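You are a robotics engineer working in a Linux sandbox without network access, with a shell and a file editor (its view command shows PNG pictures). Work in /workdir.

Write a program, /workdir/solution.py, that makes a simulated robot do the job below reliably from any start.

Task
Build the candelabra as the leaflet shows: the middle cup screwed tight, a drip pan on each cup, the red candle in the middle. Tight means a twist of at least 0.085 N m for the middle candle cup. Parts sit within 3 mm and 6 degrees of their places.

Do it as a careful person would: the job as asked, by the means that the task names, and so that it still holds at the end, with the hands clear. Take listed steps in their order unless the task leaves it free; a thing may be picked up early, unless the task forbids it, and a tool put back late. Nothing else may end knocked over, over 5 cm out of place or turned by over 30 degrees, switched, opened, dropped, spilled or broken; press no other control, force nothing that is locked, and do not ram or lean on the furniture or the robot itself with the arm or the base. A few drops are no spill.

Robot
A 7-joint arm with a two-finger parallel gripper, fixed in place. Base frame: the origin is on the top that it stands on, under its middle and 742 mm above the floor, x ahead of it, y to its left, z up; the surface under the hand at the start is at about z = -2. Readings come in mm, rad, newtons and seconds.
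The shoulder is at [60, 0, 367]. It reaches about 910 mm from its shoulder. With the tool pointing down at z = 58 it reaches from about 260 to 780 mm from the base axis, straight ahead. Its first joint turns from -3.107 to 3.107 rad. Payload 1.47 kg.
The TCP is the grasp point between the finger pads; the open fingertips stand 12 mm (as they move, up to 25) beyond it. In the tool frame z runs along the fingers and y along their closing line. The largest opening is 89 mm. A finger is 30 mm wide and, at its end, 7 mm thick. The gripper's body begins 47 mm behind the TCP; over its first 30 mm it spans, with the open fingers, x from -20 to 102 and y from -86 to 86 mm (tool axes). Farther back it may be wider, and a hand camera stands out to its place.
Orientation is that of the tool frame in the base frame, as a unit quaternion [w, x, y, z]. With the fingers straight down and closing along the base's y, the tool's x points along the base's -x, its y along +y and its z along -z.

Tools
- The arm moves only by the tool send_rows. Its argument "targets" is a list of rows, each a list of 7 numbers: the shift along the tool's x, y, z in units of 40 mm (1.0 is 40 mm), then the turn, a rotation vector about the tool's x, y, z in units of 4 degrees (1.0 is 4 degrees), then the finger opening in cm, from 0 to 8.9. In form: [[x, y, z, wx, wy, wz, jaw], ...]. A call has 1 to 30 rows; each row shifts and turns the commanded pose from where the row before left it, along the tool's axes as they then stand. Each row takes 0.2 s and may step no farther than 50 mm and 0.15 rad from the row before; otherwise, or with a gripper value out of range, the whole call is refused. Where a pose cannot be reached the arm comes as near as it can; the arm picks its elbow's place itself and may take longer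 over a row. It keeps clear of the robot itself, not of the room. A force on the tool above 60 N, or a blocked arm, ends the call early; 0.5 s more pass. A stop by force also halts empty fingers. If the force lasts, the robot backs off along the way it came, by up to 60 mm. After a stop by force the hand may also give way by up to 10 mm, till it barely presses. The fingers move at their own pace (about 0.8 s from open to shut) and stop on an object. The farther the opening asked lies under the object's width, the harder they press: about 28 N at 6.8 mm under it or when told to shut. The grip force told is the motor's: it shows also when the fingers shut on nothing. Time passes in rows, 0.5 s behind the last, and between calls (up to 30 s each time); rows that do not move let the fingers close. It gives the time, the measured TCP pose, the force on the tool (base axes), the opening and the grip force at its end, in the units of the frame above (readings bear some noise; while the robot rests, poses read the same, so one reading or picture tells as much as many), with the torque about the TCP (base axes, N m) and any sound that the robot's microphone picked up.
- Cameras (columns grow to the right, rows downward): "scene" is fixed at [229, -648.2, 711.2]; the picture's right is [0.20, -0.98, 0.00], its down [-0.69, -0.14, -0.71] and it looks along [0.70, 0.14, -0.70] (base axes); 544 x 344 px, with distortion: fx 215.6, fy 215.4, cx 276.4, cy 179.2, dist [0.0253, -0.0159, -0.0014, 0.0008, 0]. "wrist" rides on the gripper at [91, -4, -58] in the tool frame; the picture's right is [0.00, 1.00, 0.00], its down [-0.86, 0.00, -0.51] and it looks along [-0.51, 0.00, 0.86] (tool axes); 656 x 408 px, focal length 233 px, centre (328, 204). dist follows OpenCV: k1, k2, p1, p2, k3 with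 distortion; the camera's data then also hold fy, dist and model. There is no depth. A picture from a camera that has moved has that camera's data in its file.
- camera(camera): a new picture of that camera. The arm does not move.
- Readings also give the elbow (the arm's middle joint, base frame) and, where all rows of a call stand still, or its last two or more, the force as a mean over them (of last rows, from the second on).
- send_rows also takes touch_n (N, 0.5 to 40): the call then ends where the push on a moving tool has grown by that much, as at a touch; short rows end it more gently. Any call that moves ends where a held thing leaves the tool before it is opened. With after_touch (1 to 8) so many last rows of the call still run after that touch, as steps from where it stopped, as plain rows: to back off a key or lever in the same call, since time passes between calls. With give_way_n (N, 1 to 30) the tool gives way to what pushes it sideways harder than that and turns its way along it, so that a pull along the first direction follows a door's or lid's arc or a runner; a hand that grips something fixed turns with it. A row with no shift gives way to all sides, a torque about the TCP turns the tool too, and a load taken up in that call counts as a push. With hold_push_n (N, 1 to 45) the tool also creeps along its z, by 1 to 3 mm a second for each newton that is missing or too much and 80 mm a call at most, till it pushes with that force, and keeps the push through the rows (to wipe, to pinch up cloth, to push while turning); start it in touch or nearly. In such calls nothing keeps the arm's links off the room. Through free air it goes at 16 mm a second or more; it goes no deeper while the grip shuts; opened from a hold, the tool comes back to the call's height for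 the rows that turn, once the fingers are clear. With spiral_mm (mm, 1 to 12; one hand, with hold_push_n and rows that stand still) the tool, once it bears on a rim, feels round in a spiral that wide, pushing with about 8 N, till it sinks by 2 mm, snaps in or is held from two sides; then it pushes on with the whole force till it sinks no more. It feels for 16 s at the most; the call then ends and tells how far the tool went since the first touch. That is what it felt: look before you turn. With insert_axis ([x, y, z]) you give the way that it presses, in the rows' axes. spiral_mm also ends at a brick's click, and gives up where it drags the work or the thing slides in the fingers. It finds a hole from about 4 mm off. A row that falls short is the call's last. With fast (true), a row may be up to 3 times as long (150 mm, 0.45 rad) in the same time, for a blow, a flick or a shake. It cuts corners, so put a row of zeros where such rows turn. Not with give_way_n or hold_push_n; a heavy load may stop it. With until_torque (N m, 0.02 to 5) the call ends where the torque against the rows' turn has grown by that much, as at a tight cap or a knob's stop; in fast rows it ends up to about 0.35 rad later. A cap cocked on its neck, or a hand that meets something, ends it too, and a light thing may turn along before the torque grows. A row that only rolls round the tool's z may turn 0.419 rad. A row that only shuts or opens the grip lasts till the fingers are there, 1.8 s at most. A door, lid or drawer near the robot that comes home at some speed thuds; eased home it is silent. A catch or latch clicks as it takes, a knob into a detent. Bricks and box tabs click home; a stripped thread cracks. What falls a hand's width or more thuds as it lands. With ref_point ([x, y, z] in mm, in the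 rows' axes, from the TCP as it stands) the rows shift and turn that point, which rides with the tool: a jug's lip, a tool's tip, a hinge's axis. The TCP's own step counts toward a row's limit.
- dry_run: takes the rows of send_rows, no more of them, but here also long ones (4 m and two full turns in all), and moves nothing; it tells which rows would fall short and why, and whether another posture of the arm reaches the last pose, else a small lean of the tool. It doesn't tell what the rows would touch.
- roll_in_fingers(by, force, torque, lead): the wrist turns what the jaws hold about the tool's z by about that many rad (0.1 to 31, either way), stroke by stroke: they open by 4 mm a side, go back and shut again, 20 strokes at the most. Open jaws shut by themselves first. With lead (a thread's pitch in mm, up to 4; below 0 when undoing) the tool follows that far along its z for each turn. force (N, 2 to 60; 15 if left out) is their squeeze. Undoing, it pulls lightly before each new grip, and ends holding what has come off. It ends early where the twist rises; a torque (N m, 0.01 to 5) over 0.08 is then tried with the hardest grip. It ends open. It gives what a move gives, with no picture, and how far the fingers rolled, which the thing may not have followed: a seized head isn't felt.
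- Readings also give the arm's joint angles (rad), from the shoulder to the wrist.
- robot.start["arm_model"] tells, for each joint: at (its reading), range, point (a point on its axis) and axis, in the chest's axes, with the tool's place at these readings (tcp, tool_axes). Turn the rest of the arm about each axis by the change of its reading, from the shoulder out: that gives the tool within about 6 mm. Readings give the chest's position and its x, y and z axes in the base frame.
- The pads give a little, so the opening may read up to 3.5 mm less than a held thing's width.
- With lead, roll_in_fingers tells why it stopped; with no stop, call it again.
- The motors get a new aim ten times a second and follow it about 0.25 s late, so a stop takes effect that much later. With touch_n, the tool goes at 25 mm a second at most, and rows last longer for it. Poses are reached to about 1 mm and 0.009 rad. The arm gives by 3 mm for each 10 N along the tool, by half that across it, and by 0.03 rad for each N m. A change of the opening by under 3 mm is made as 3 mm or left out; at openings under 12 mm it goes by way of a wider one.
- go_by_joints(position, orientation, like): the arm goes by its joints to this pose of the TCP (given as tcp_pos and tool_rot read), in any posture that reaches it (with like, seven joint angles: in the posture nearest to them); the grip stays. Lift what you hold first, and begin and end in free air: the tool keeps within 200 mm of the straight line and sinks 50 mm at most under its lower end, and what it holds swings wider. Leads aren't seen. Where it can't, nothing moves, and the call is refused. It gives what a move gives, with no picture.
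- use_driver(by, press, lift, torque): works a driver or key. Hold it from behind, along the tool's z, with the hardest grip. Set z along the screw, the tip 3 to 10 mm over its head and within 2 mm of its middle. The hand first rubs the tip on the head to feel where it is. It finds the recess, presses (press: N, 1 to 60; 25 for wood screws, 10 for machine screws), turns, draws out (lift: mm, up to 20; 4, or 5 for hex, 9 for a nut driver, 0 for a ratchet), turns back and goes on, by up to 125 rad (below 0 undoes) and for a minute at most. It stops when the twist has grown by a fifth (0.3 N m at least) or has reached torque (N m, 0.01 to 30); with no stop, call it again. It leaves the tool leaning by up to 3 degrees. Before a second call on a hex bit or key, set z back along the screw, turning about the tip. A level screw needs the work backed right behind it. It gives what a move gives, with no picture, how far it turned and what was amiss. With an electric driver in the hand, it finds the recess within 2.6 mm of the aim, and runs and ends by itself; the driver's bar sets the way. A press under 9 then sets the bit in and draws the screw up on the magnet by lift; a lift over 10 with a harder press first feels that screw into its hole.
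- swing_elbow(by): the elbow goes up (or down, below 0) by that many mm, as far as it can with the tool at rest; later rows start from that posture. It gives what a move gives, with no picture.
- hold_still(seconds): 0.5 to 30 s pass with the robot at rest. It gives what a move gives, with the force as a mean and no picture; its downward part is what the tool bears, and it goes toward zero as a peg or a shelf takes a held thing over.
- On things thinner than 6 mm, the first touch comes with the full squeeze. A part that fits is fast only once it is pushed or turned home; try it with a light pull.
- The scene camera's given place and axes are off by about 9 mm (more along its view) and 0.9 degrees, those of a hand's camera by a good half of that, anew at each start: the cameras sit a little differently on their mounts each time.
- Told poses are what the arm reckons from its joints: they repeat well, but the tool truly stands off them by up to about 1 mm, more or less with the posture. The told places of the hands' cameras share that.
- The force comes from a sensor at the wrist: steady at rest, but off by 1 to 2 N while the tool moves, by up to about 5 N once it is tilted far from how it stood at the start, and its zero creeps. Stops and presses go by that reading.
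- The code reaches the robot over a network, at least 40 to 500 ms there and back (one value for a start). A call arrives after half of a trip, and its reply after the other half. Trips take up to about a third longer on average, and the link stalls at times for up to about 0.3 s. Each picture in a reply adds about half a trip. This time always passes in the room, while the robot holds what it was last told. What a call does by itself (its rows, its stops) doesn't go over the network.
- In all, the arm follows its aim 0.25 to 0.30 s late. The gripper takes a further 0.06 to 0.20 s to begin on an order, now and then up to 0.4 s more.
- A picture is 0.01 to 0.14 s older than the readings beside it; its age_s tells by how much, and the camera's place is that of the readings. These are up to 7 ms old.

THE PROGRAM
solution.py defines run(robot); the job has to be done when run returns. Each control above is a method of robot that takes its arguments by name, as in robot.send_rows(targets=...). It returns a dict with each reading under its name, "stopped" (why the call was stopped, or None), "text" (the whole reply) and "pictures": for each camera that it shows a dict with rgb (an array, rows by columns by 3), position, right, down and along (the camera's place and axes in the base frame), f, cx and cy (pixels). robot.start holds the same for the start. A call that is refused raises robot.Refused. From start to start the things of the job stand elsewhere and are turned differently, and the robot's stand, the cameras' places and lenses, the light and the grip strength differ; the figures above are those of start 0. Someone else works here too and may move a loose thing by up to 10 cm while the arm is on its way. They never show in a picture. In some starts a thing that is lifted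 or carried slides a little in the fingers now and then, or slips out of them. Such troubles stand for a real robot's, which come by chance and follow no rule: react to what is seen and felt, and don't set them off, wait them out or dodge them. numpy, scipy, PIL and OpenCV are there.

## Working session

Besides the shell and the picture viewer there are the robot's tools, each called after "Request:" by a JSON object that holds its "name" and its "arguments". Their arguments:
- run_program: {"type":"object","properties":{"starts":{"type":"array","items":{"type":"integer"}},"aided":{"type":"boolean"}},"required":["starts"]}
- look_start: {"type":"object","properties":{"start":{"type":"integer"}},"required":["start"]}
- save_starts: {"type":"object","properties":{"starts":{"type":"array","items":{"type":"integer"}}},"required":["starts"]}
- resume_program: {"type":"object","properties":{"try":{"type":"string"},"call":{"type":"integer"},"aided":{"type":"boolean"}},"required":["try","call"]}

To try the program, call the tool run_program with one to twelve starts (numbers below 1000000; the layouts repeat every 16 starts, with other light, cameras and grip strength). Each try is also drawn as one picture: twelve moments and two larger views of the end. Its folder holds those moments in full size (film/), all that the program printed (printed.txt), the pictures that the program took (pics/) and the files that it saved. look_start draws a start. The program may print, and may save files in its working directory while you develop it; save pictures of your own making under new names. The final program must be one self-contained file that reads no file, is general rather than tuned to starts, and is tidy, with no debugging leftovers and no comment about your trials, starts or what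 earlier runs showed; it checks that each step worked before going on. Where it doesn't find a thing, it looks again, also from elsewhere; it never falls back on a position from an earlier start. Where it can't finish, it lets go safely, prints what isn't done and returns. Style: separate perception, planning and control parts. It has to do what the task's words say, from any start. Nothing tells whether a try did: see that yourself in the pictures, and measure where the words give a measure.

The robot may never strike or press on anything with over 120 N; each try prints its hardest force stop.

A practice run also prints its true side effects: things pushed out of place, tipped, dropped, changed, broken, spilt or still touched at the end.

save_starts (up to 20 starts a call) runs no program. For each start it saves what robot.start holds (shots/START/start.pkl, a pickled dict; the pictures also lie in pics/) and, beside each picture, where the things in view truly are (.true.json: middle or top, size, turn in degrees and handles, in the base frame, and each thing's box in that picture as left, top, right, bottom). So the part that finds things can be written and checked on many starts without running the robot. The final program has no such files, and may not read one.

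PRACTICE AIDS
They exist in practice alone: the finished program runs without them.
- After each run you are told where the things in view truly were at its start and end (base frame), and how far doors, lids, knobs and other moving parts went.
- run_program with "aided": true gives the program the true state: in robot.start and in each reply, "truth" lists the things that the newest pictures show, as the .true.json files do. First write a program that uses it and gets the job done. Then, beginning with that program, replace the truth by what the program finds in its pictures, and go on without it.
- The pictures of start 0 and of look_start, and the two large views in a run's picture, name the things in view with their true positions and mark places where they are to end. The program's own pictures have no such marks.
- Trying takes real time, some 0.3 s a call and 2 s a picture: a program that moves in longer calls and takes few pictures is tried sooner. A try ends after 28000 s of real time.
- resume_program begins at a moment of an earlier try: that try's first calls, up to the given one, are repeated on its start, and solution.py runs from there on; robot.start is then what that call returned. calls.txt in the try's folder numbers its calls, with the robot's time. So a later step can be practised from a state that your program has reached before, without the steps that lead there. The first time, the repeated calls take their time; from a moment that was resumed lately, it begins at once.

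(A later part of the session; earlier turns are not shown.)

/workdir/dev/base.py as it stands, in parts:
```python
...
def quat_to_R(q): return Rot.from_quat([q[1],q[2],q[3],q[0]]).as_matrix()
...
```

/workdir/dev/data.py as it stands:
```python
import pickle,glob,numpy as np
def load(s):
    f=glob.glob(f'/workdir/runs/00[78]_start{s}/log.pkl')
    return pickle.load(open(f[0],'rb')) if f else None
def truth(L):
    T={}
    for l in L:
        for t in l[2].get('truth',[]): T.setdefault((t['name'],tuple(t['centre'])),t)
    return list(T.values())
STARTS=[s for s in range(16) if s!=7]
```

View /workdir/dev/a.png

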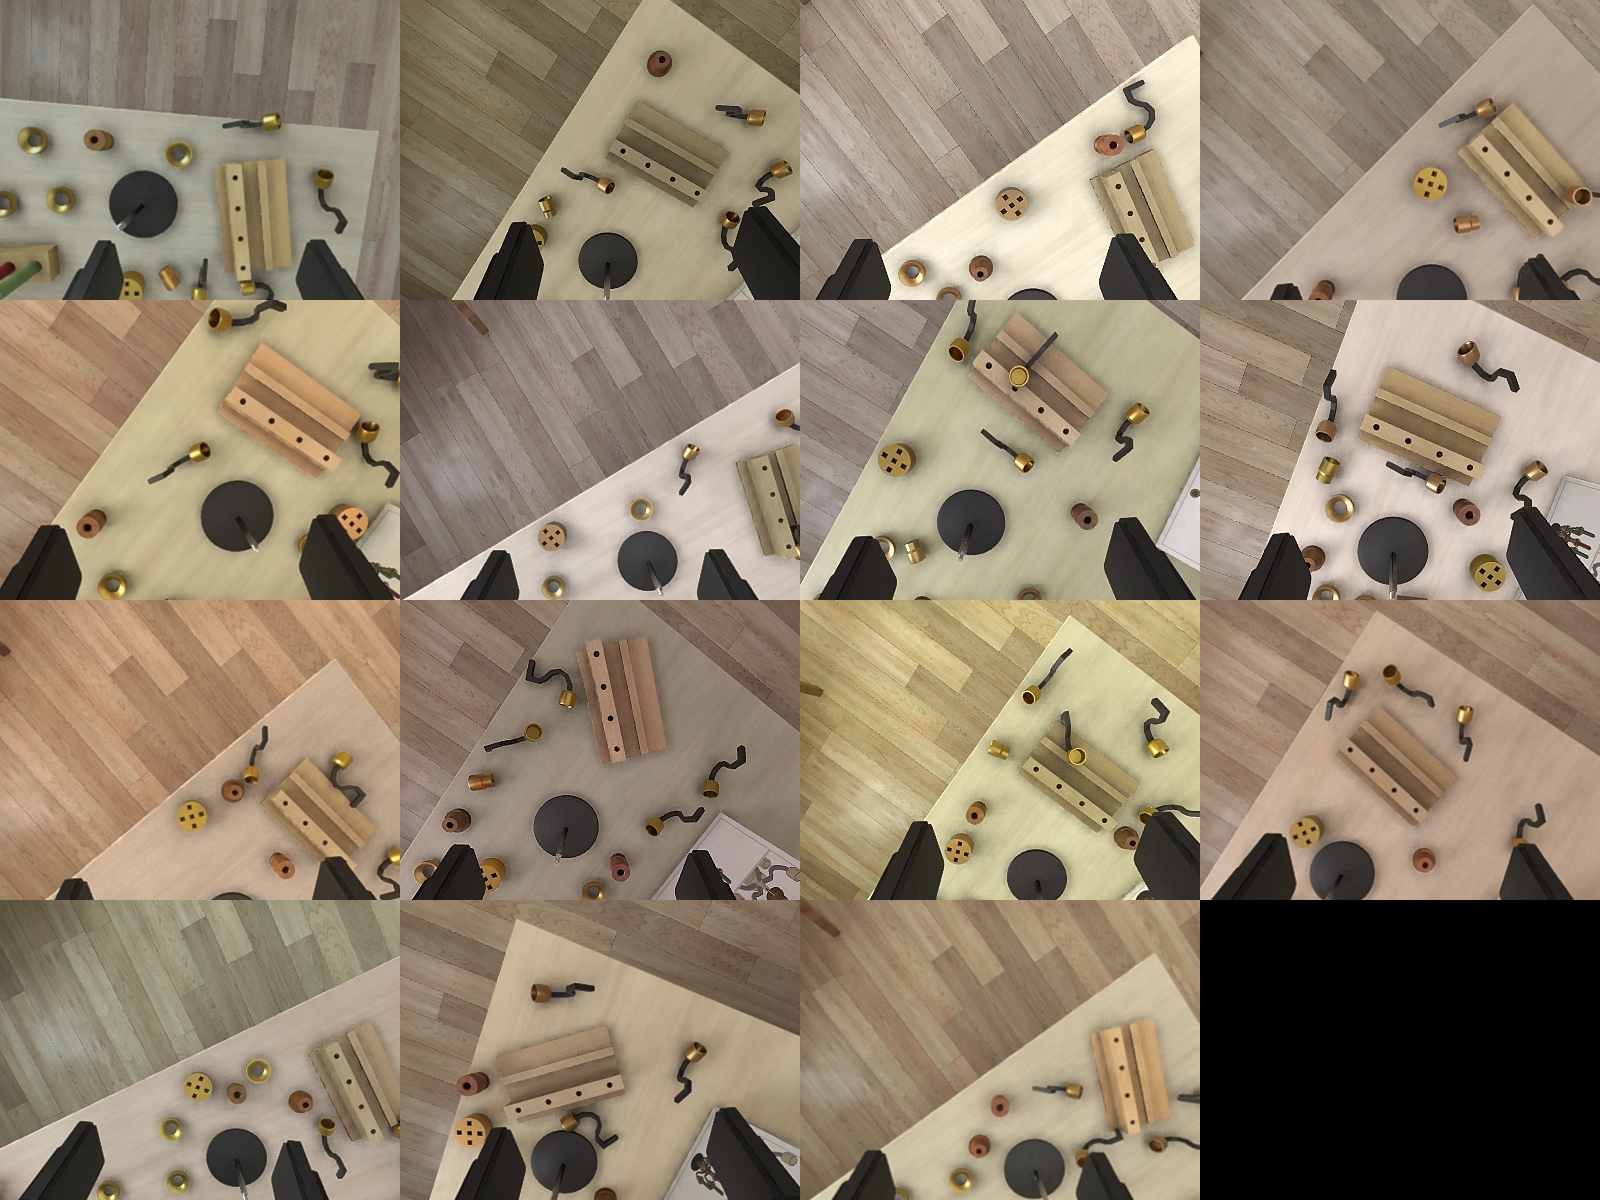

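View /workdir/dev/b.png

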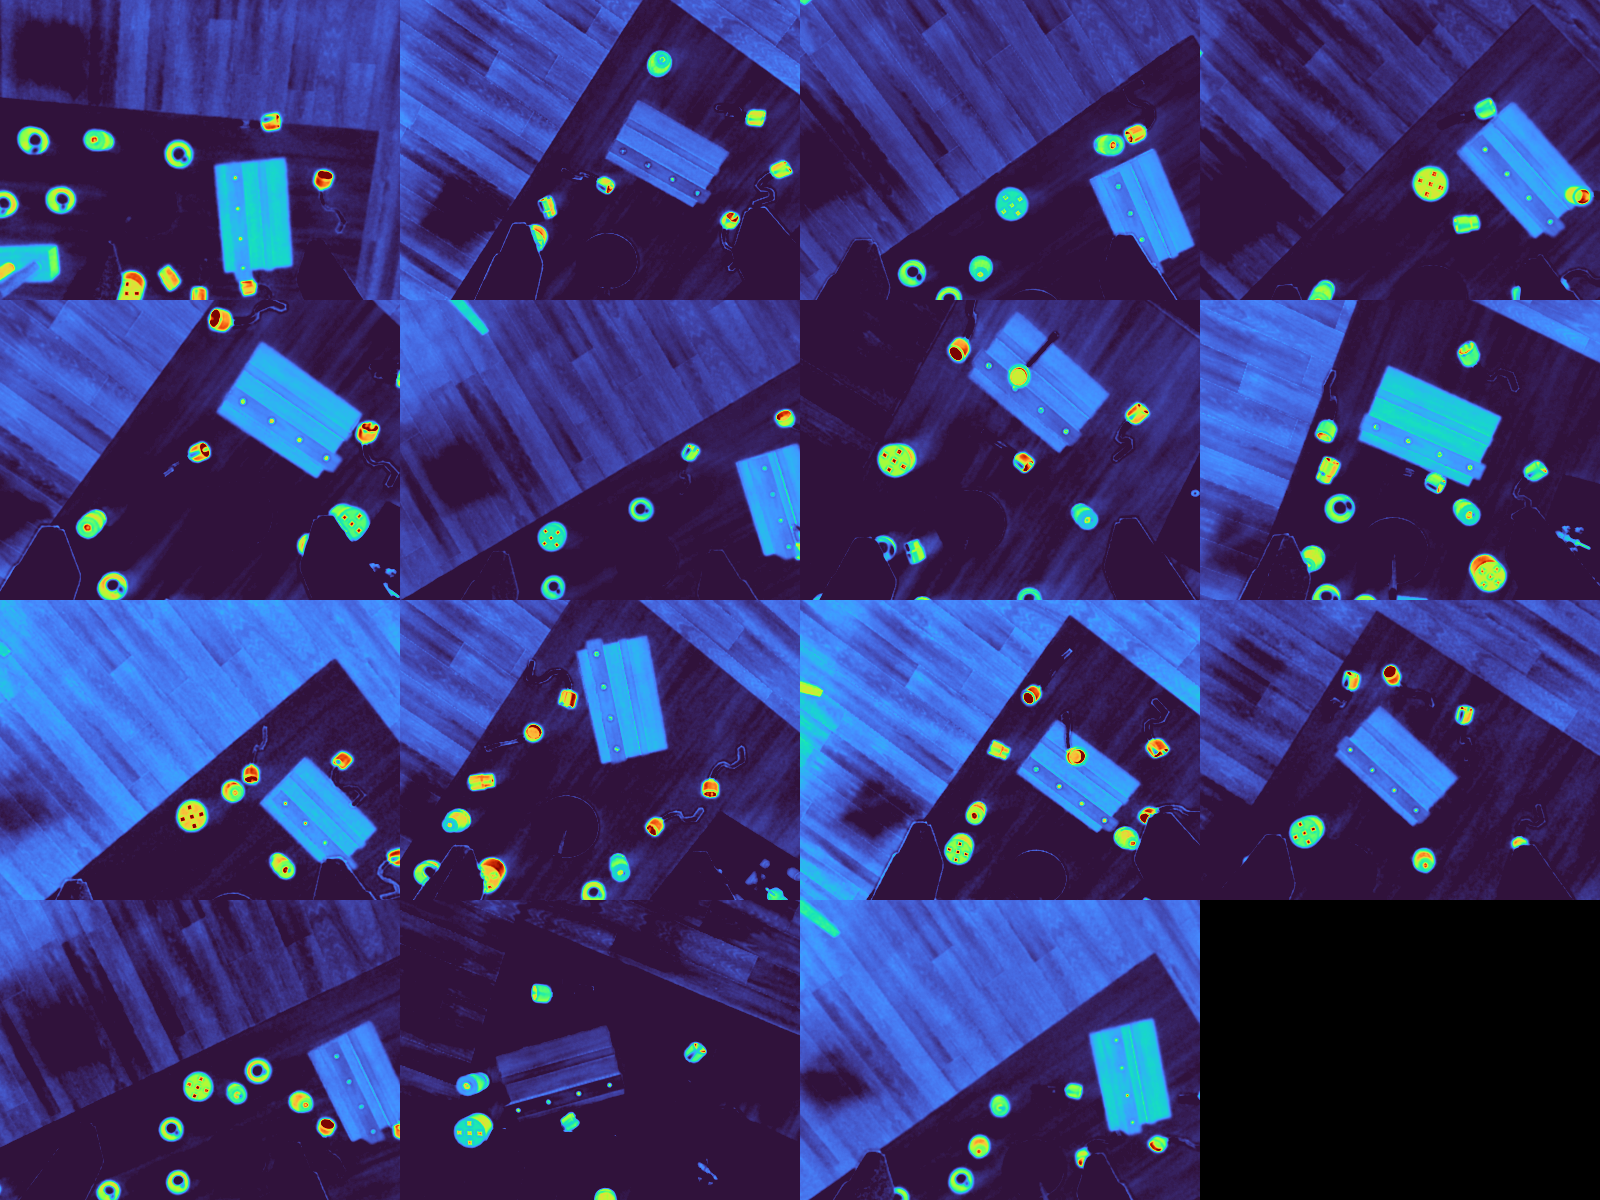

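```bash
cd /workdir
cat > dev/ba.py <<'E'
import sys;sys.path.insert(0,'/workdir/dev')
from data import *
from base import *
import cv2
from scipy.optimize import least_squares
sift=cv2.SIFT_create(1500,contrastThreshold=0.02,enable_precise_upscale=True)
def calib(L,free_f=False):
    C=[l[2]['pictures']['wrist'] for l in L]
    K=[]
    for c in C:
        g=cv2.cvtColor(c['rgb'],cv2.COLOR_RGB2GRAY)
        K.append(sift.detectAndCompute(g,None))
    Rs=np.array([Rot.from_matrix(np.array([c['right'],c['down'],c['along']]).T).as_matrix() for c in C]);ps=np.array([c['position'] for c in C]);f=C[0]['f']
    I=[];J=[];A=[];B=[]
    for i in range(len(C)):
        for j in range(i):
            for a,b in cv2.BFMatcher().knnMatch(K[i][1],K[j][1],k=2):
                if a.distance<.7*b.distance:
                    I.append(i);J.append(j);A.append(K[i][0][a.queryIdx].pt);B.append(K[j][0][a.trainIdx].pt)
    I,J,A,B=map(np.array,(I,J,A,B))
    def res(x):
        R=Rs@Rot.from_rotvec(x[3:6]/100).as_matrix();p=ps+Rs@x[:3]
        def ray(U,I):
            n=(U-[327.5+x[8],203.5+x[9]])/(f+x[6]);n=n*(1+x[7]/100*(n**2).sum(1,keepdims=True))
            d=np.einsum('nij,nj->ni',R[I],np.c_[n,np.ones(len(n))]);return d/np.linalg.norm(d,axis=1,keepdims=True)
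        a,b=ray(A,I),ray(B,J);t=p[I]-p[J]
        return np.r_[(np.cross(a,b)*t).sum(1)/np.sqrt((np.cross(t,a)**2).sum(1)+(np.cross(t,b)**2).sum(1))*f]
    n=10 if free_f else 6
    full=lambda x:np.r_[x,np.zeros(10-n)]
    k=abs(res(np.zeros(10)))<10;I,J,A,B=I[k],J[k],A[k],B[k]
    r=least_squares(lambda x:res(full(x)),np.zeros(n),loss='cauchy',f_scale=1.)
    r=least_squares(lambda x:res(full(x)),r.x,loss='cauchy',f_scale=.4)
    return r.x,len(I),np.median(abs(r.fun))
if __name__=='__main__':
    out={}
    for s in STARTS:
        L=load(s)
        x,n,m=calib(L,s<4);print(s,x.round(2),n,round(m,3))
        if s<4:x,n,m=calib(L);print(s,x.round(2),n,round(m,3))
        out[s]=x
        M=[quat_to_R(l[1]['tool_rot']).T@(l[2]['pictures']['wrist']['position']-l[1]['tcp_pos']) for l in L]
        print('   mount',np.mean(M,0).round(1),np.std(M,0).round(2))
    pickle.dump(out,open('/workdir/dev/ba.pkl','wb'))
E
time python3 dev/ba.py
```

```text
0 [-1.24  1.2  -8.38  0.7  -0.1   0.4   0.15 -0.06 -0.25  0.15] 2588 0.656
0 [-1.08  1.17 -7.97  0.75 -0.06  0.38] 2588 0.642
   mount [ 92.   -4.4 -58.6] [0.17 0.16 0.12]
1 [-4.62  5.87  2.74  0.3  -0.53 -0.49 -0.12 -0.02 -0.6   0.34] 1319 0.347
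1 [-4.31  5.68  2.64  0.38 -0.43 -0.51] 1319 0.367
   mount [ 91.2  -2.1 -63.2] [0.11 0.23 0.16]
2 [-3.22  2.97  7.27  0.46 -0.19  0.31 -1.65  0.15  0.1  -0.68] 1783 0.31
2 [-3.25  3.37  5.53  0.31 -0.21  0.34] 1783 0.318
   mount [ 93.2   3.4 -62.7] [0.15 0.22 0.21]
3 [-2.01 -2.48  3.44 -0.18  0.51  1.62  0.03 -0.09  0.26  0.15] 1889 0.338
3 [-2.06 -2.58  3.76 -0.15  0.47  1.63] 1889 0.337
   mount [ 94.6   1.9 -65.4] [0.19 0.13 0.17]
4 [ 2.94  2.25  3.99 -0.12 -0.86 -0.52] 2484 0.412
   mount [ 87.8  -4.1 -64.4] [0.13 0.15 0.16]
5 [-3.09 -0.64 -7.62  0.55  0.04 -0.17] 1901 0.262
   mount [ 89.1   4.1 -63.2] [0.14 0.12 0.13]
6 [-0.86  2.15  5.1   1.1   0.08 -0.54] 916 0.535
   mount [ 90.6   5.6 -60. ] [0.14 0.12 0.15]
8 [-2.59  2.56 -0.05  0.    1.26  0.24] 1536 0.348
   mount [ 86.9   0.6 -62.1] [0.12 0.21 0.19]
9 [-4.68  1.55  5.44  0.71  0.75 -1.26] 2138 0.638
   mount [ 94.    1.3 -59.2] [0.14 0.14 0.18]
10 [ 0.87 -0.94  6.5   0.55 -0.15 -0.05] 966 0.279
   mount [ 94.2  -0.5 -59.8] [0.12 0.15 0.15]
11 [-5.08  3.86  9.35  0.   -0.32 -0.7 ] 2184 0.228
   mount [ 88.1  -1.9 -62.4] [0.16 0.17 0.13]
12 [ 0.7   8.65  6.91  0.73 -0.25 -0.31] 2673 0.633
   mount [ 89.   -1.8 -62.5] [0.12 0.19 0.18]
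13 [  1.26  -2.38 -10.03  -0.33  -0.05   0.89] 1816 0.432
   mount [ 88.2   4.9 -59.7] [0.13 0.16 0.2 ]
14 [-1.76  1.87  3.82 -0.06 -0.61  0.7 ] 2334 0.351
   mount [ 89.7  -0.2 -63.3] [0.12 0.15 0.19]
15 [-5.46 -0.04 -2.37 -0.3  -0.03  0.77] 2816 0.289
   mount [ 93.7   5.8 -58.9] [0.11 0.18 0.17]
real	0m34.144s
user	0m51.806s
sys	0m3.643s
```

```bash
cd /workdir; mkdir -p src; cat > src/10_geometry.py <<'E'
import itertools
from functools import cached_property

import cv2
import numpy as np
from scipy import ndimage
from scipy.spatial.transform import Rotation

cv2.setNumThreads(1)


# =====================================================================================
# Geometry
# =====================================================================================

X, Y, Z = np.eye(3)
ORIGIN = np.zeros(3)
norm = np.linalg.norm
rad = np.radians


def unit(v):
    v = np.asarray(v, float)
    return v / np.maximum(norm(v, axis=-1, keepdims=True), 1e-12)


def dot(a, b):
    return (a * b).sum(-1)


def wrap(angle, period=2 * np.pi):
    return (angle + period / 2) % period - period / 2


def ramp(value, low, high):
    return np.clip((value - low) / (high - low), 0, 1)


def frame(rotation=np.eye(3), position=ORIGIN):
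    """A 4 x 4 pose, or a stack of them."""
    rotation, position = np.asarray(rotation, float), np.asarray(position, float)
    pose = np.zeros(np.broadcast_shapes(rotation.shape[:-2], position.shape[:-1]) + (4, 4))
    pose[..., :3, :3], pose[..., :3, 3], pose[..., 3, 3] = rotation, position, 1
    return pose


def shift(offset):
    return frame(position=offset)


def turn(rotvec):
    return frame(Rotation.from_rotvec(rotvec).as_matrix())


def rotvec_of(pose):
    return Rotation.from_matrix(pose[..., :3, :3]).as_rotvec()


def inverse(pose):
    back = np.swapaxes(pose[..., :3, :3], -1, -2)
    return frame(back, -(back @ pose[..., :3, 3:])[..., 0])


def apply(pose, points):
    return points @ pose[:3, :3].T + pose[:3, 3]


def apply_each(poses, points):
    """The points under each pose of a stack: (poses, points, 3)."""
    return points @ np.swapaxes(poses[:, :3, :3], 1, 2) + poses[:, None, :3, 3]


def axes_frame(y_axis, z_axis, position=ORIGIN):
    """The pose with this z axis whose y axis is nearest to the one given."""
    z_axis = unit(z_axis)
    x_axis = unit(np.cross(y_axis, z_axis))
    columns = np.broadcast_arrays(x_axis, np.cross(z_axis, x_axis), z_axis)
    return frame(np.stack(columns, -1), position)


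def turned_about(pose, rotvec, point):
    return shift(point) @ turn(rotvec) @ shift(-np.asarray(point)) @ pose


def swing(source, target):
    """The shortest rotation vector that takes one direction to another."""
    axis = np.cross(source, target)
    return unit(axis) * np.arctan2(norm(axis), dot(source, target))


def yaw_of(vector):
    return np.arctan2(vector[..., 1], vector[..., 0])


def heading(yaw):
    return np.stack([np.cos(yaw), np.sin(yaw), 0 * yaw], -1)


def angle_between(a, b):
    return np.arccos(np.clip(dot(unit(a), unit(b)), -1, 1))


def gap(a, b):
    """Distance and angle between two poses."""
    return norm(a[:3, 3] - b[:3, 3]), norm(rotvec_of(inverse(a) @ b))


def line_path(start, end, step=20.0, step_angle=0.13):
    """Evenly spaced poses after start, up to and including end."""
    distance, angle = gap(start, end)
    count = int(max(1, np.ceil(distance / step), np.ceil(angle / step_angle)))
    share = np.arange(1, count + 1)[:, None] / count
    poses = start @ turn(share * rotvec_of(inverse(start) @ end))
    poses[:, :3, 3] = start[:3, 3] + share * (end[:3, 3] - start[:3, 3])
    return poses


def grid(*axes):
    return np.stack(np.meshgrid(*axes, indexing="ij"), -1).reshape(-1, len(axes)).astype(float)
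E
cat > src/40_kinematics.py <<'E'
# =====================================================================================
# Planning
# =====================================================================================

class Kinematics:
    """The arm's forward and inverse kinematics, for many postures at once."""

    def __init__(self, start):
        model = start["arm_model"]
        chest = frame(np.array(start["chest axes"]).T, start["chest position"])
        self.at = np.array(model["at"])
        self.low, self.high = np.array(model["range"]).T
        self.points = apply(chest, np.array(model["point"]))
        self.axes = unit(np.array(model["axis"]) @ chest[:3, :3].T)
        _, tool_y, tool_z = np.array(model["tool_axes"])
        self.tool = chest @ axes_frame(tool_y, tool_z, model["tcp"])
        self.shoulder = self.points[0]
        self.skews = np.cross(np.eye(3), self.axes[:, None])

    def links(self, joints):
        """How each link has moved from the model's posture: (7, postures, 4, 4)."""
        moved, result = np.eye(4), []
        for angle, skew, point in zip((joints - self.at).T, self.skews, self.points):
            angle = angle[:, None, None]
            rotation = np.eye(3) + np.sin(angle) * skew + (1 - np.cos(angle)) * (skew @ skew)
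            moved = moved @ frame(rotation, point - rotation @ point)
            result.append(moved)
        return np.array(result)

    def forward(self, joints):
        return self.links(joints)[-1] @ self.tool
E
cat > dev/build.sh <<'E'
#!/bin/bash
# usage: build.sh out [extra files]
out=$1; shift
cd /workdir; python3 - "$out" src/*.py "$@" <<'P'
import sys
open(sys.argv[1],'w').write('\n\n'.join(open(f).read() for f in sys.argv[2:]).replace('"""\n\n\nimport','"""\nimport'))
P
E
chmod +x dev/build.sh; dev/build.sh dev/lib.py
python3 - <<'E'
import re
s=open('dev/ba.py').read()
s=s.replace("def calib(L,free_f=False):","import lib\ndef calib(L,kin,mode):")
s=s.replace("        R=Rs@Rot.from_rotvec(x[3:6]/100).as_matrix();p=ps+Rs@x[:3]","""        q=np.array([l[1]['joint angles'] for l in L]);D=kin.forward(q+np.r_[0,x[10:15],0]/1000)@lib.inverse(kin.forward(q))@lib.frame(Rs,ps)
        if mode==2: D=D@lib.turn(x[15:].reshape(-1,3)/1000)
        R=D[:,:3,:3]@Rot.from_rotvec(x[3:6]/100).as_matrix();p=D[:,:3,3]+Rs@x[:3]""")
s=s.replace("*f]","*f,x[10:]*.1]")
s=s[:s.index("    n=10 if")]+'''    N=15+3*len(L);idx=np.r_[0:6] if mode==0 else np.r_[0:6,10:15] if mode==1 else np.r_[0:6,15:N]
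    def full(x):
        y=np.zeros(N);y[idx]=x;return y
    k=abs(res(np.zeros(N)))[:len(I)]<10;I,J,A,B=I[k],J[k],A[k],B[k]
    r=least_squares(lambda x:res(full(x)),np.zeros(len(idx)),loss='cauchy',f_scale=1.)
    r=least_squares(lambda x:res(full(x)),r.x,loss='cauchy',f_scale=.4)
    return r.x,len(I),np.median(abs(r.fun))
out={}
for s in STARTS:
    L=load(s);kin=lib.Kinematics(pickle.load(open(f'/workdir/shots/{s}/start.pkl','rb')))
    for mode in ((2,1) if s in(0,12) else (1,)):
        x,n,m=calib(L,kin,mode);print(s,mode,x[:11].round(2),n,round(m,3),x[6:].std().round(2))
    out[s]=x
pickle.dump(out,open('/workdir/dev/ba2.pkl','wb'))
'''
open('dev/ba2.py','w').write(s)
E
export OMP_NUM_THREADS=1; time python3 dev/ba2.py
```

```text
0 2 [-1.36  0.78 -6.63  0.72 -0.1   0.44 -5.57  3.7  -1.73 -1.17  1.13] 2588 0.548 8.38
0 1 [-1.35  0.68 -7.7   0.63  0.02  0.35  0.53  0.07 -0.77  0.28 -1.35] 2588 0.587 0.7
1 1 [-4.17  5.45  2.91  0.38 -0.45 -0.46  0.68 -1.11  0.73 -0.1  -0.95] 1319 0.291 0.78
2 1 [-4.16  3.23  3.84 -0.11 -0.18  0.04 -0.8   1.21 -1.   -0.97 -1.23] 1783 0.222 0.89
3 1 [-1.97 -2.62  3.71 -0.14  0.43  1.68  0.36 -0.1  -0.15 -0.45 -0.29] 1889 0.304 0.27
4 1 [ 2.63  2.89  3.42  0.03 -0.75 -0.57  1.22  0.88 -1.01  0.11  0.16] 2484 0.369 0.77
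5 1 [-3.35 -0.58 -7.91  0.57  0.14 -0.23  0.7   0.08 -0.17  1.26 -0.53] 1901 0.237 0.64
6 1 [-0.83  2.38  4.83  1.19  0.07 -0.54  0.31  0.26  0.13  0.19  0.31] 916 0.449 0.07
8 1 [-2.22  1.91  0.51  0.05  1.13  0.45  1.33 -1.24  0.07 -0.88 -0.61] 1536 0.281 0.9
9 1 [-3.73  1.92  5.14  0.87  0.34 -0.88  3.61 -0.05 -4.45 -3.32  2.97] 2138 0.294 3.23
10 1 [ 0.94 -0.78  6.28  0.56 -0.2  -0.02 -0.51 -0.04 -0.14 -0.79  0.84] 966 0.234 0.55
11 1 [-4.92  3.86  9.4   0.01 -0.36 -0.69 -0.12 -0.25  0.55 -0.35 -0.11] 2184 0.216 0.32
12 2 [ 0.72  8.84  6.45  0.79 -0.23 -0.03  1.18 -3.75 -3.45  0.5  -5.24] 2673 0.322 2.08
12 1 [ 0.77  8.87  6.57  0.96 -0.27  0.    3.03 -1.26 -3.16  0.22  2.19] 2673 0.314 2.25
13 1 [  0.8   -1.41 -10.63  -0.03   0.03   0.89   0.62   0.05  -0.42   0.96
   2.02] 1816 0.341 0.83
14 1 [-1.99  2.4   3.71  0.01 -0.55  0.7  -0.69 -0.39 -0.52  0.76  2.14] 2334 0.301 1.07
15 1 [-5.18  0.34 -2.35 -0.14 -0.1   0.82 -0.24 -0.53  1.33 -0.41  0.58] 2816 0.245 0.71
real	0m49.075s
user	0m47.517s
sys	0m1.445s
```

```bash
cd /workdir
cat > src/20_solids.py <<'E'
# =====================================================================================
# Models of the parts and of the hand
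# =====================================================================================

class Solid:
    """A solid swept from a flat counter-clockwise outline."""

    CREASE = rad(35)

    def __init__(self, outline, colour=None, pose=np.eye(4)):
        self.outline = np.array(outline, float)
        self.colour, self.pose = colour, pose
        self.sides = np.roll(self.outline, -1, 0) - self.outline
        self.normals = unit(self.sides[:, ::-1] * [1, -1])
        before = np.roll(self.sides, 1, 0)
        self.bends = wrap(yaw_of(self.sides) - yaw_of(before))

    def section(self):
        return self.outline

    @cached_property
    def distance_table(self):
        corners = self.section()
        low, high = corners.min(0) - 20, corners.max(0) + 20
        cell = max(0.25, (high - low).max() / 400)
        axes = [np.arange(a, b, cell) for a, b in zip(low, high)]
        u, v = axes[0][:, None], axes[1][None, :]
        nearest, inside = np.inf, False
        for (u0, v0), (du, dv) in zip(corners, np.roll(corners, -1, 0) - corners + 1e-9):
            along = np.clip(((u - u0) * du + (v - v0) * dv) / (du * du + dv * dv), 0, 1)
            nearest = np.minimum(nearest, (u - u0 - along * du) ** 2 + (v - v0 - along * dv) ** 2)
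            inside = inside ^ (((v0 > v) != (v0 + dv > v)) & (u < u0 + (v - v0) * du / dv))
        return low, cell, (np.sqrt(nearest) * np.where(inside, -1, 1)).astype(np.float32)

    def section_distance(self, u, v):
        low, cell, table = self.distance_table
        u, v = (u - low[0]) / cell, (v - low[1]) / cell
        i, j = u.clip(0, table.shape[0] - 1), v.clip(0, table.shape[1] - 1)
        beyond = np.sqrt((u - i) ** 2 + (v - j) ** 2)
        return table[(i + 0.5).astype(int), (j + 0.5).astype(int)] + cell * beyond

    def side_samples(self, spacing):
        """Points along the outline, and the side that each lies on."""
        counts = np.round(norm(self.sides, axis=1) / spacing).astype(int)
        side, share = spread(counts)
        return self.outline[side] + share[:, None] * self.sides[side], side

    def crossed(self, origins, directions, near, far, depth):
        """Which rays pass deeper than depth into the solid between near and far."""
        steps = 1 / np.where(abs(directions) < 1e-9, 1e-9, directions)
        a, b = (self.low + depth - origins) * steps, (self.high - depth - origins) * steps
        enter = np.maximum(np.minimum(a, b).max(1), near)
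        leave = np.minimum(np.maximum(a, b).min(1), far)
        hit = enter < leave
        if hit.any():
            along = enter[hit, None] + (leave - enter)[hit, None] * np.linspace(0.02, 0.98, 24)
            points = origins[hit, None] + along[..., None] * directions[hit, None]
            hit[hit] = self.distance(points).min(1) < -depth
        return hit


def spread(counts):
    """For so many samples on each of several stretches: their stretch and their share of it."""
    owner = np.repeat(np.arange(len(counts)), counts)
    first = np.cumsum(counts) - counts
    return owner, (np.arange(len(owner)) - first[owner] + 0.5) / counts[owner]


def visible_corners(points, tangents, face_a, face_b, bends, eye):
    """Of edges between two faces, those that show as a contour or a crease."""
    sees_a, sees_b = dot(face_a, eye - points) > 0, dot(face_b, eye - points) > 0
    contour = (sees_a != sees_b) & (bends > 0)
    keep = contour | (sees_a & sees_b & (abs(bends) > Solid.CREASE))
    return points[keep], tangents[keep], (face_a + face_b)[keep], contour[keep]


def joined(groups):
    return [np.concatenate(column) for column in zip(*groups)]


class Lathe(Solid):
    """An outline of (radius, height) turned about z."""

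    def __init__(self, *args):
        super().__init__(*args)
        radius, (bottom, top) = self.outline[:, 0].max(), np.sort(self.outline[:, 1])[[0, -1]]
        self.low, self.high = np.array([-radius, -radius, bottom]), np.array([radius, radius, top])

    def section(self):
        on_axis = self.outline[:, :1] == 0
        return self.outline - on_axis * [self.high[0], 0]

    def distance(self, points):
        return self.section_distance(np.sqrt(points[..., 0] ** 2 + points[..., 1] ** 2), points[..., 2])

    @staticmethod
    def swept(flat, yaw):
        return flat[:, :1] * heading(yaw) + flat[:, 1:] * Z

    def surface(self, spacing):
        rings = np.vstack([self.outline, self.side_samples(spacing)[0]])
        ring, share = spread(np.ceil(2 * np.pi * rings[:, 0] / spacing).astype(int))
        return self.swept(rings[ring], 2 * np.pi * share)

    def edges(self, eye, spacing):
        ring, share = spread(np.ceil(2 * np.pi * self.outline[:, 0] / spacing).astype(int))
        yaw = 2 * np.pi * share
        groups = [visible_corners(self.swept(self.outline[ring], yaw), heading(yaw + np.pi / 2),
                                  self.swept(self.normals[ring - 1], yaw),
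                                  self.swept(self.normals[ring], yaw), self.bends[ring], eye)]
        flat, side = self.side_samples(spacing)
        normal = self.normals[side]
        cosine = (dot(normal, flat) - normal[:, 1] * eye[2]) / (normal[:, 0] * norm(eye[:2]) + 1e-9)
        keep = (abs(cosine) < 1) & (normal[:, 0] > 0)
        for sign in (-1, 1):
            yaw = yaw_of(eye) + sign * np.arccos(cosine[keep])
            groups.append((self.swept(flat[keep], yaw), self.swept(unit(self.sides[side[keep]]), yaw),
                           self.swept(normal[keep], yaw), np.ones(len(yaw), bool)))
        return joined(groups)


class Prism(Solid):
    """An outline of (x, z) drawn out to both sides along y."""

    def __init__(self, outline, width, *args):
        super().__init__(outline, *args)
        self.half = width / 2
        self.low = np.insert(self.outline.min(0), 1, -self.half)
        self.high = np.insert(self.outline.max(0), 1, self.half)

    def distance(self, points):
        flat = self.section_distance(points[..., 0], points[..., 2])
        across = abs(points[..., 1]) - self.half
        outside = np.sqrt(np.maximum(flat, 0) ** 2 + np.maximum(across, 0) ** 2)
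        return outside + np.minimum(np.maximum(flat, across), 0)

    @staticmethod
    def swept(flat, y=0.0):
        return np.insert(flat, 1, y, axis=1)

    def surface(self, spacing):
        flat = np.vstack([self.outline, self.side_samples(spacing)[0]])
        layers = np.linspace(-self.half, self.half, int(np.ceil(2 * self.half / spacing)) + 1)
        return np.vstack([self.swept(flat, y) for y in layers])

    def edges(self, eye, spacing):
        corner, share = spread(np.full(len(self.outline), int(np.ceil(2 * self.half / spacing))))
        groups = [visible_corners(self.swept(self.outline[corner], self.half * (2 * share - 1)),
                                  np.tile(Y, (len(corner), 1)), self.swept(self.normals[corner - 1]),
                                  self.swept(self.normals[corner]), self.bends[corner], eye)]
        flat, side = self.side_samples(spacing)
        for sign in (-1, 1):
            groups.append(visible_corners(self.swept(flat, sign * self.half), self.swept(unit(self.sides[side])),
                                          self.swept(self.normals[side]), sign * Y, np.pi / 2, eye))
        return joined(groups)


class Mark(Solid):
    """The rim of a hole, drawn in the plane z = 0; it has no volume."""

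    def edges(self, eye, spacing):
        flat, side = self.side_samples(spacing / 2)
        keep = np.full(len(side), eye[2] > 0.25 * norm(eye))
        columns = [np.pad(a[keep], ((0, 0), (0, 1))) for a in (flat, unit(self.sides[side]), self.normals[side])]
        return columns + [np.zeros(keep.sum(), bool)]


def box(low, high, colour=None):
    (x0, y0, z0), (x1, y1, z1) = low, high
    return Prism([(x0, z0), (x1, z0), (x1, z1), (x0, z1)], y1 - y0, colour, shift((y0 + y1) / 2 * Y))


class Shape:
    def __init__(self, name, solids, marks=()):
        self.name, self.solids, self.marks = name, list(solids), list(marks)

    @cached_property
    def bounds(self):
        corners = np.vstack([apply(s.pose, grid(*zip(s.low, s.high))) for s in self.solids])
        return corners.min(0), corners.max(0)

    @cached_property
    def surface(self):
        return np.vstack([apply(s.pose, s.surface(6.0)) for s in self.solids])

    @property
    def middle(self):
        return np.mean(self.bounds, 0)

    @property
    def height(self):
        return self.bounds[1][2]


class Body:
    """A shape at a pose and a scale."""

    def __init__(self, shape, pose=np.eye(4), scale=1.0):
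        self.shape, self.pose, self.scale = shape, pose, scale

    def at(self, pose):
        return Body(self.shape, pose, self.scale)

    def point(self, local):
        return apply(self.pose, self.scale * np.asarray(local, float))

    @property
    def position(self):
        return self.pose[:3, 3]

    @property
    def axis(self):
        return self.pose[:3, 2]

    @cached_property
    def middle(self):
        return self.point(self.shape.middle)

    @cached_property
    def radius(self):
        return self.scale * norm(np.subtract(*self.shape.bounds)) / 2

    @cached_property
    def surface(self):
        return self.point(self.shape.surface)

    def local(self, solid, points):
        return apply(inverse(solid.pose), (points - self.position) @ self.pose[:3, :3] / self.scale)

    def distance(self, points):
        return self.scale * np.min([s.distance(self.local(s, points)) for s in self.shape.solids], 0)

    def crossed(self, origins, directions, near, far, depth):
        to_middle = self.middle - origins
        along = np.clip(dot(to_middle, directions), near, far)
        hit = np.zeros(len(origins), bool)
        if (norm(to_middle - along[:, None] * directions, axis=1) < self.radius - depth).any():
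            for solid in self.shape.solids:
                hit |= solid.crossed(self.local(solid, origins), directions @ (self.pose @ solid.pose)[:3, :3],
                                     near / self.scale, far / self.scale, depth / self.scale)
        return hit

    def edges(self, eye, spacing):
        """Edges that face the eye: points, tangents, outward normals, contour flags and colours."""
        groups = []
        for solid in self.shape.solids + self.shape.marks:
            if solid.colour is not None:
                points, tangents, outward, contour = solid.edges(self.local(solid, eye), spacing / self.scale)
                rotation = (self.pose @ solid.pose)[:3, :3]
                groups.append((self.point(apply(solid.pose, points)), tangents @ rotation.T, outward @ rotation.T,
                               contour, np.full(len(points), solid.colour)))
        return joined(groups)
E
dev/build.sh dev/lib.py
python3 - <<'E'
import pickle,cv2,numpy as np,sys
sys.path.insert(0,'dev')
from data import *
L=pickle.load(open('runs/005_start12/log.pkl','rb'))
W=[l[2]['pictures']['wrist']['rgb'][:,:,::-1] for l in L if 'wrist' in l[2]['pictures']]
g=lambda i:cv2.resize((255*(i/255.)**.55).astype(np.uint8),None,fx=4,fy=4,interpolation=cv2.INTER_CUBIC)
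a=np.hstack([g(W[2][248:408,400:580]),g(W[3][235:395,350:490]),g(W[5][235:395,270:390])])
o=[]
for s in (3,6,11,2):
    L=load(s)
    for l in (L[15],L[14]):
        f=[t for t in l[2]['truth'] if 'foot' in t['name']][0];c=l[2]['pictures']['wrist']
        q=np.array([c['right'],c['down'],c['along']])@(np.r_[f['centre'][:2],f['foot_top_z'][1]-50]-c['position']);u,v=(q[:2]/q[2]*c['f']+[328,204]).astype(int)
        o.append(cv2.resize(cv2.getRectSubPix(c['rgb'],(55,130),(int(u),int(v)))[:,:,::-1],None,fx=4,fy=4,interpolation=cv2.INTER_CUBIC))
cv2.imwrite('dev/a.png',np.vstack([a,np.hstack(o)]))
E
```

```text
(no output)
```

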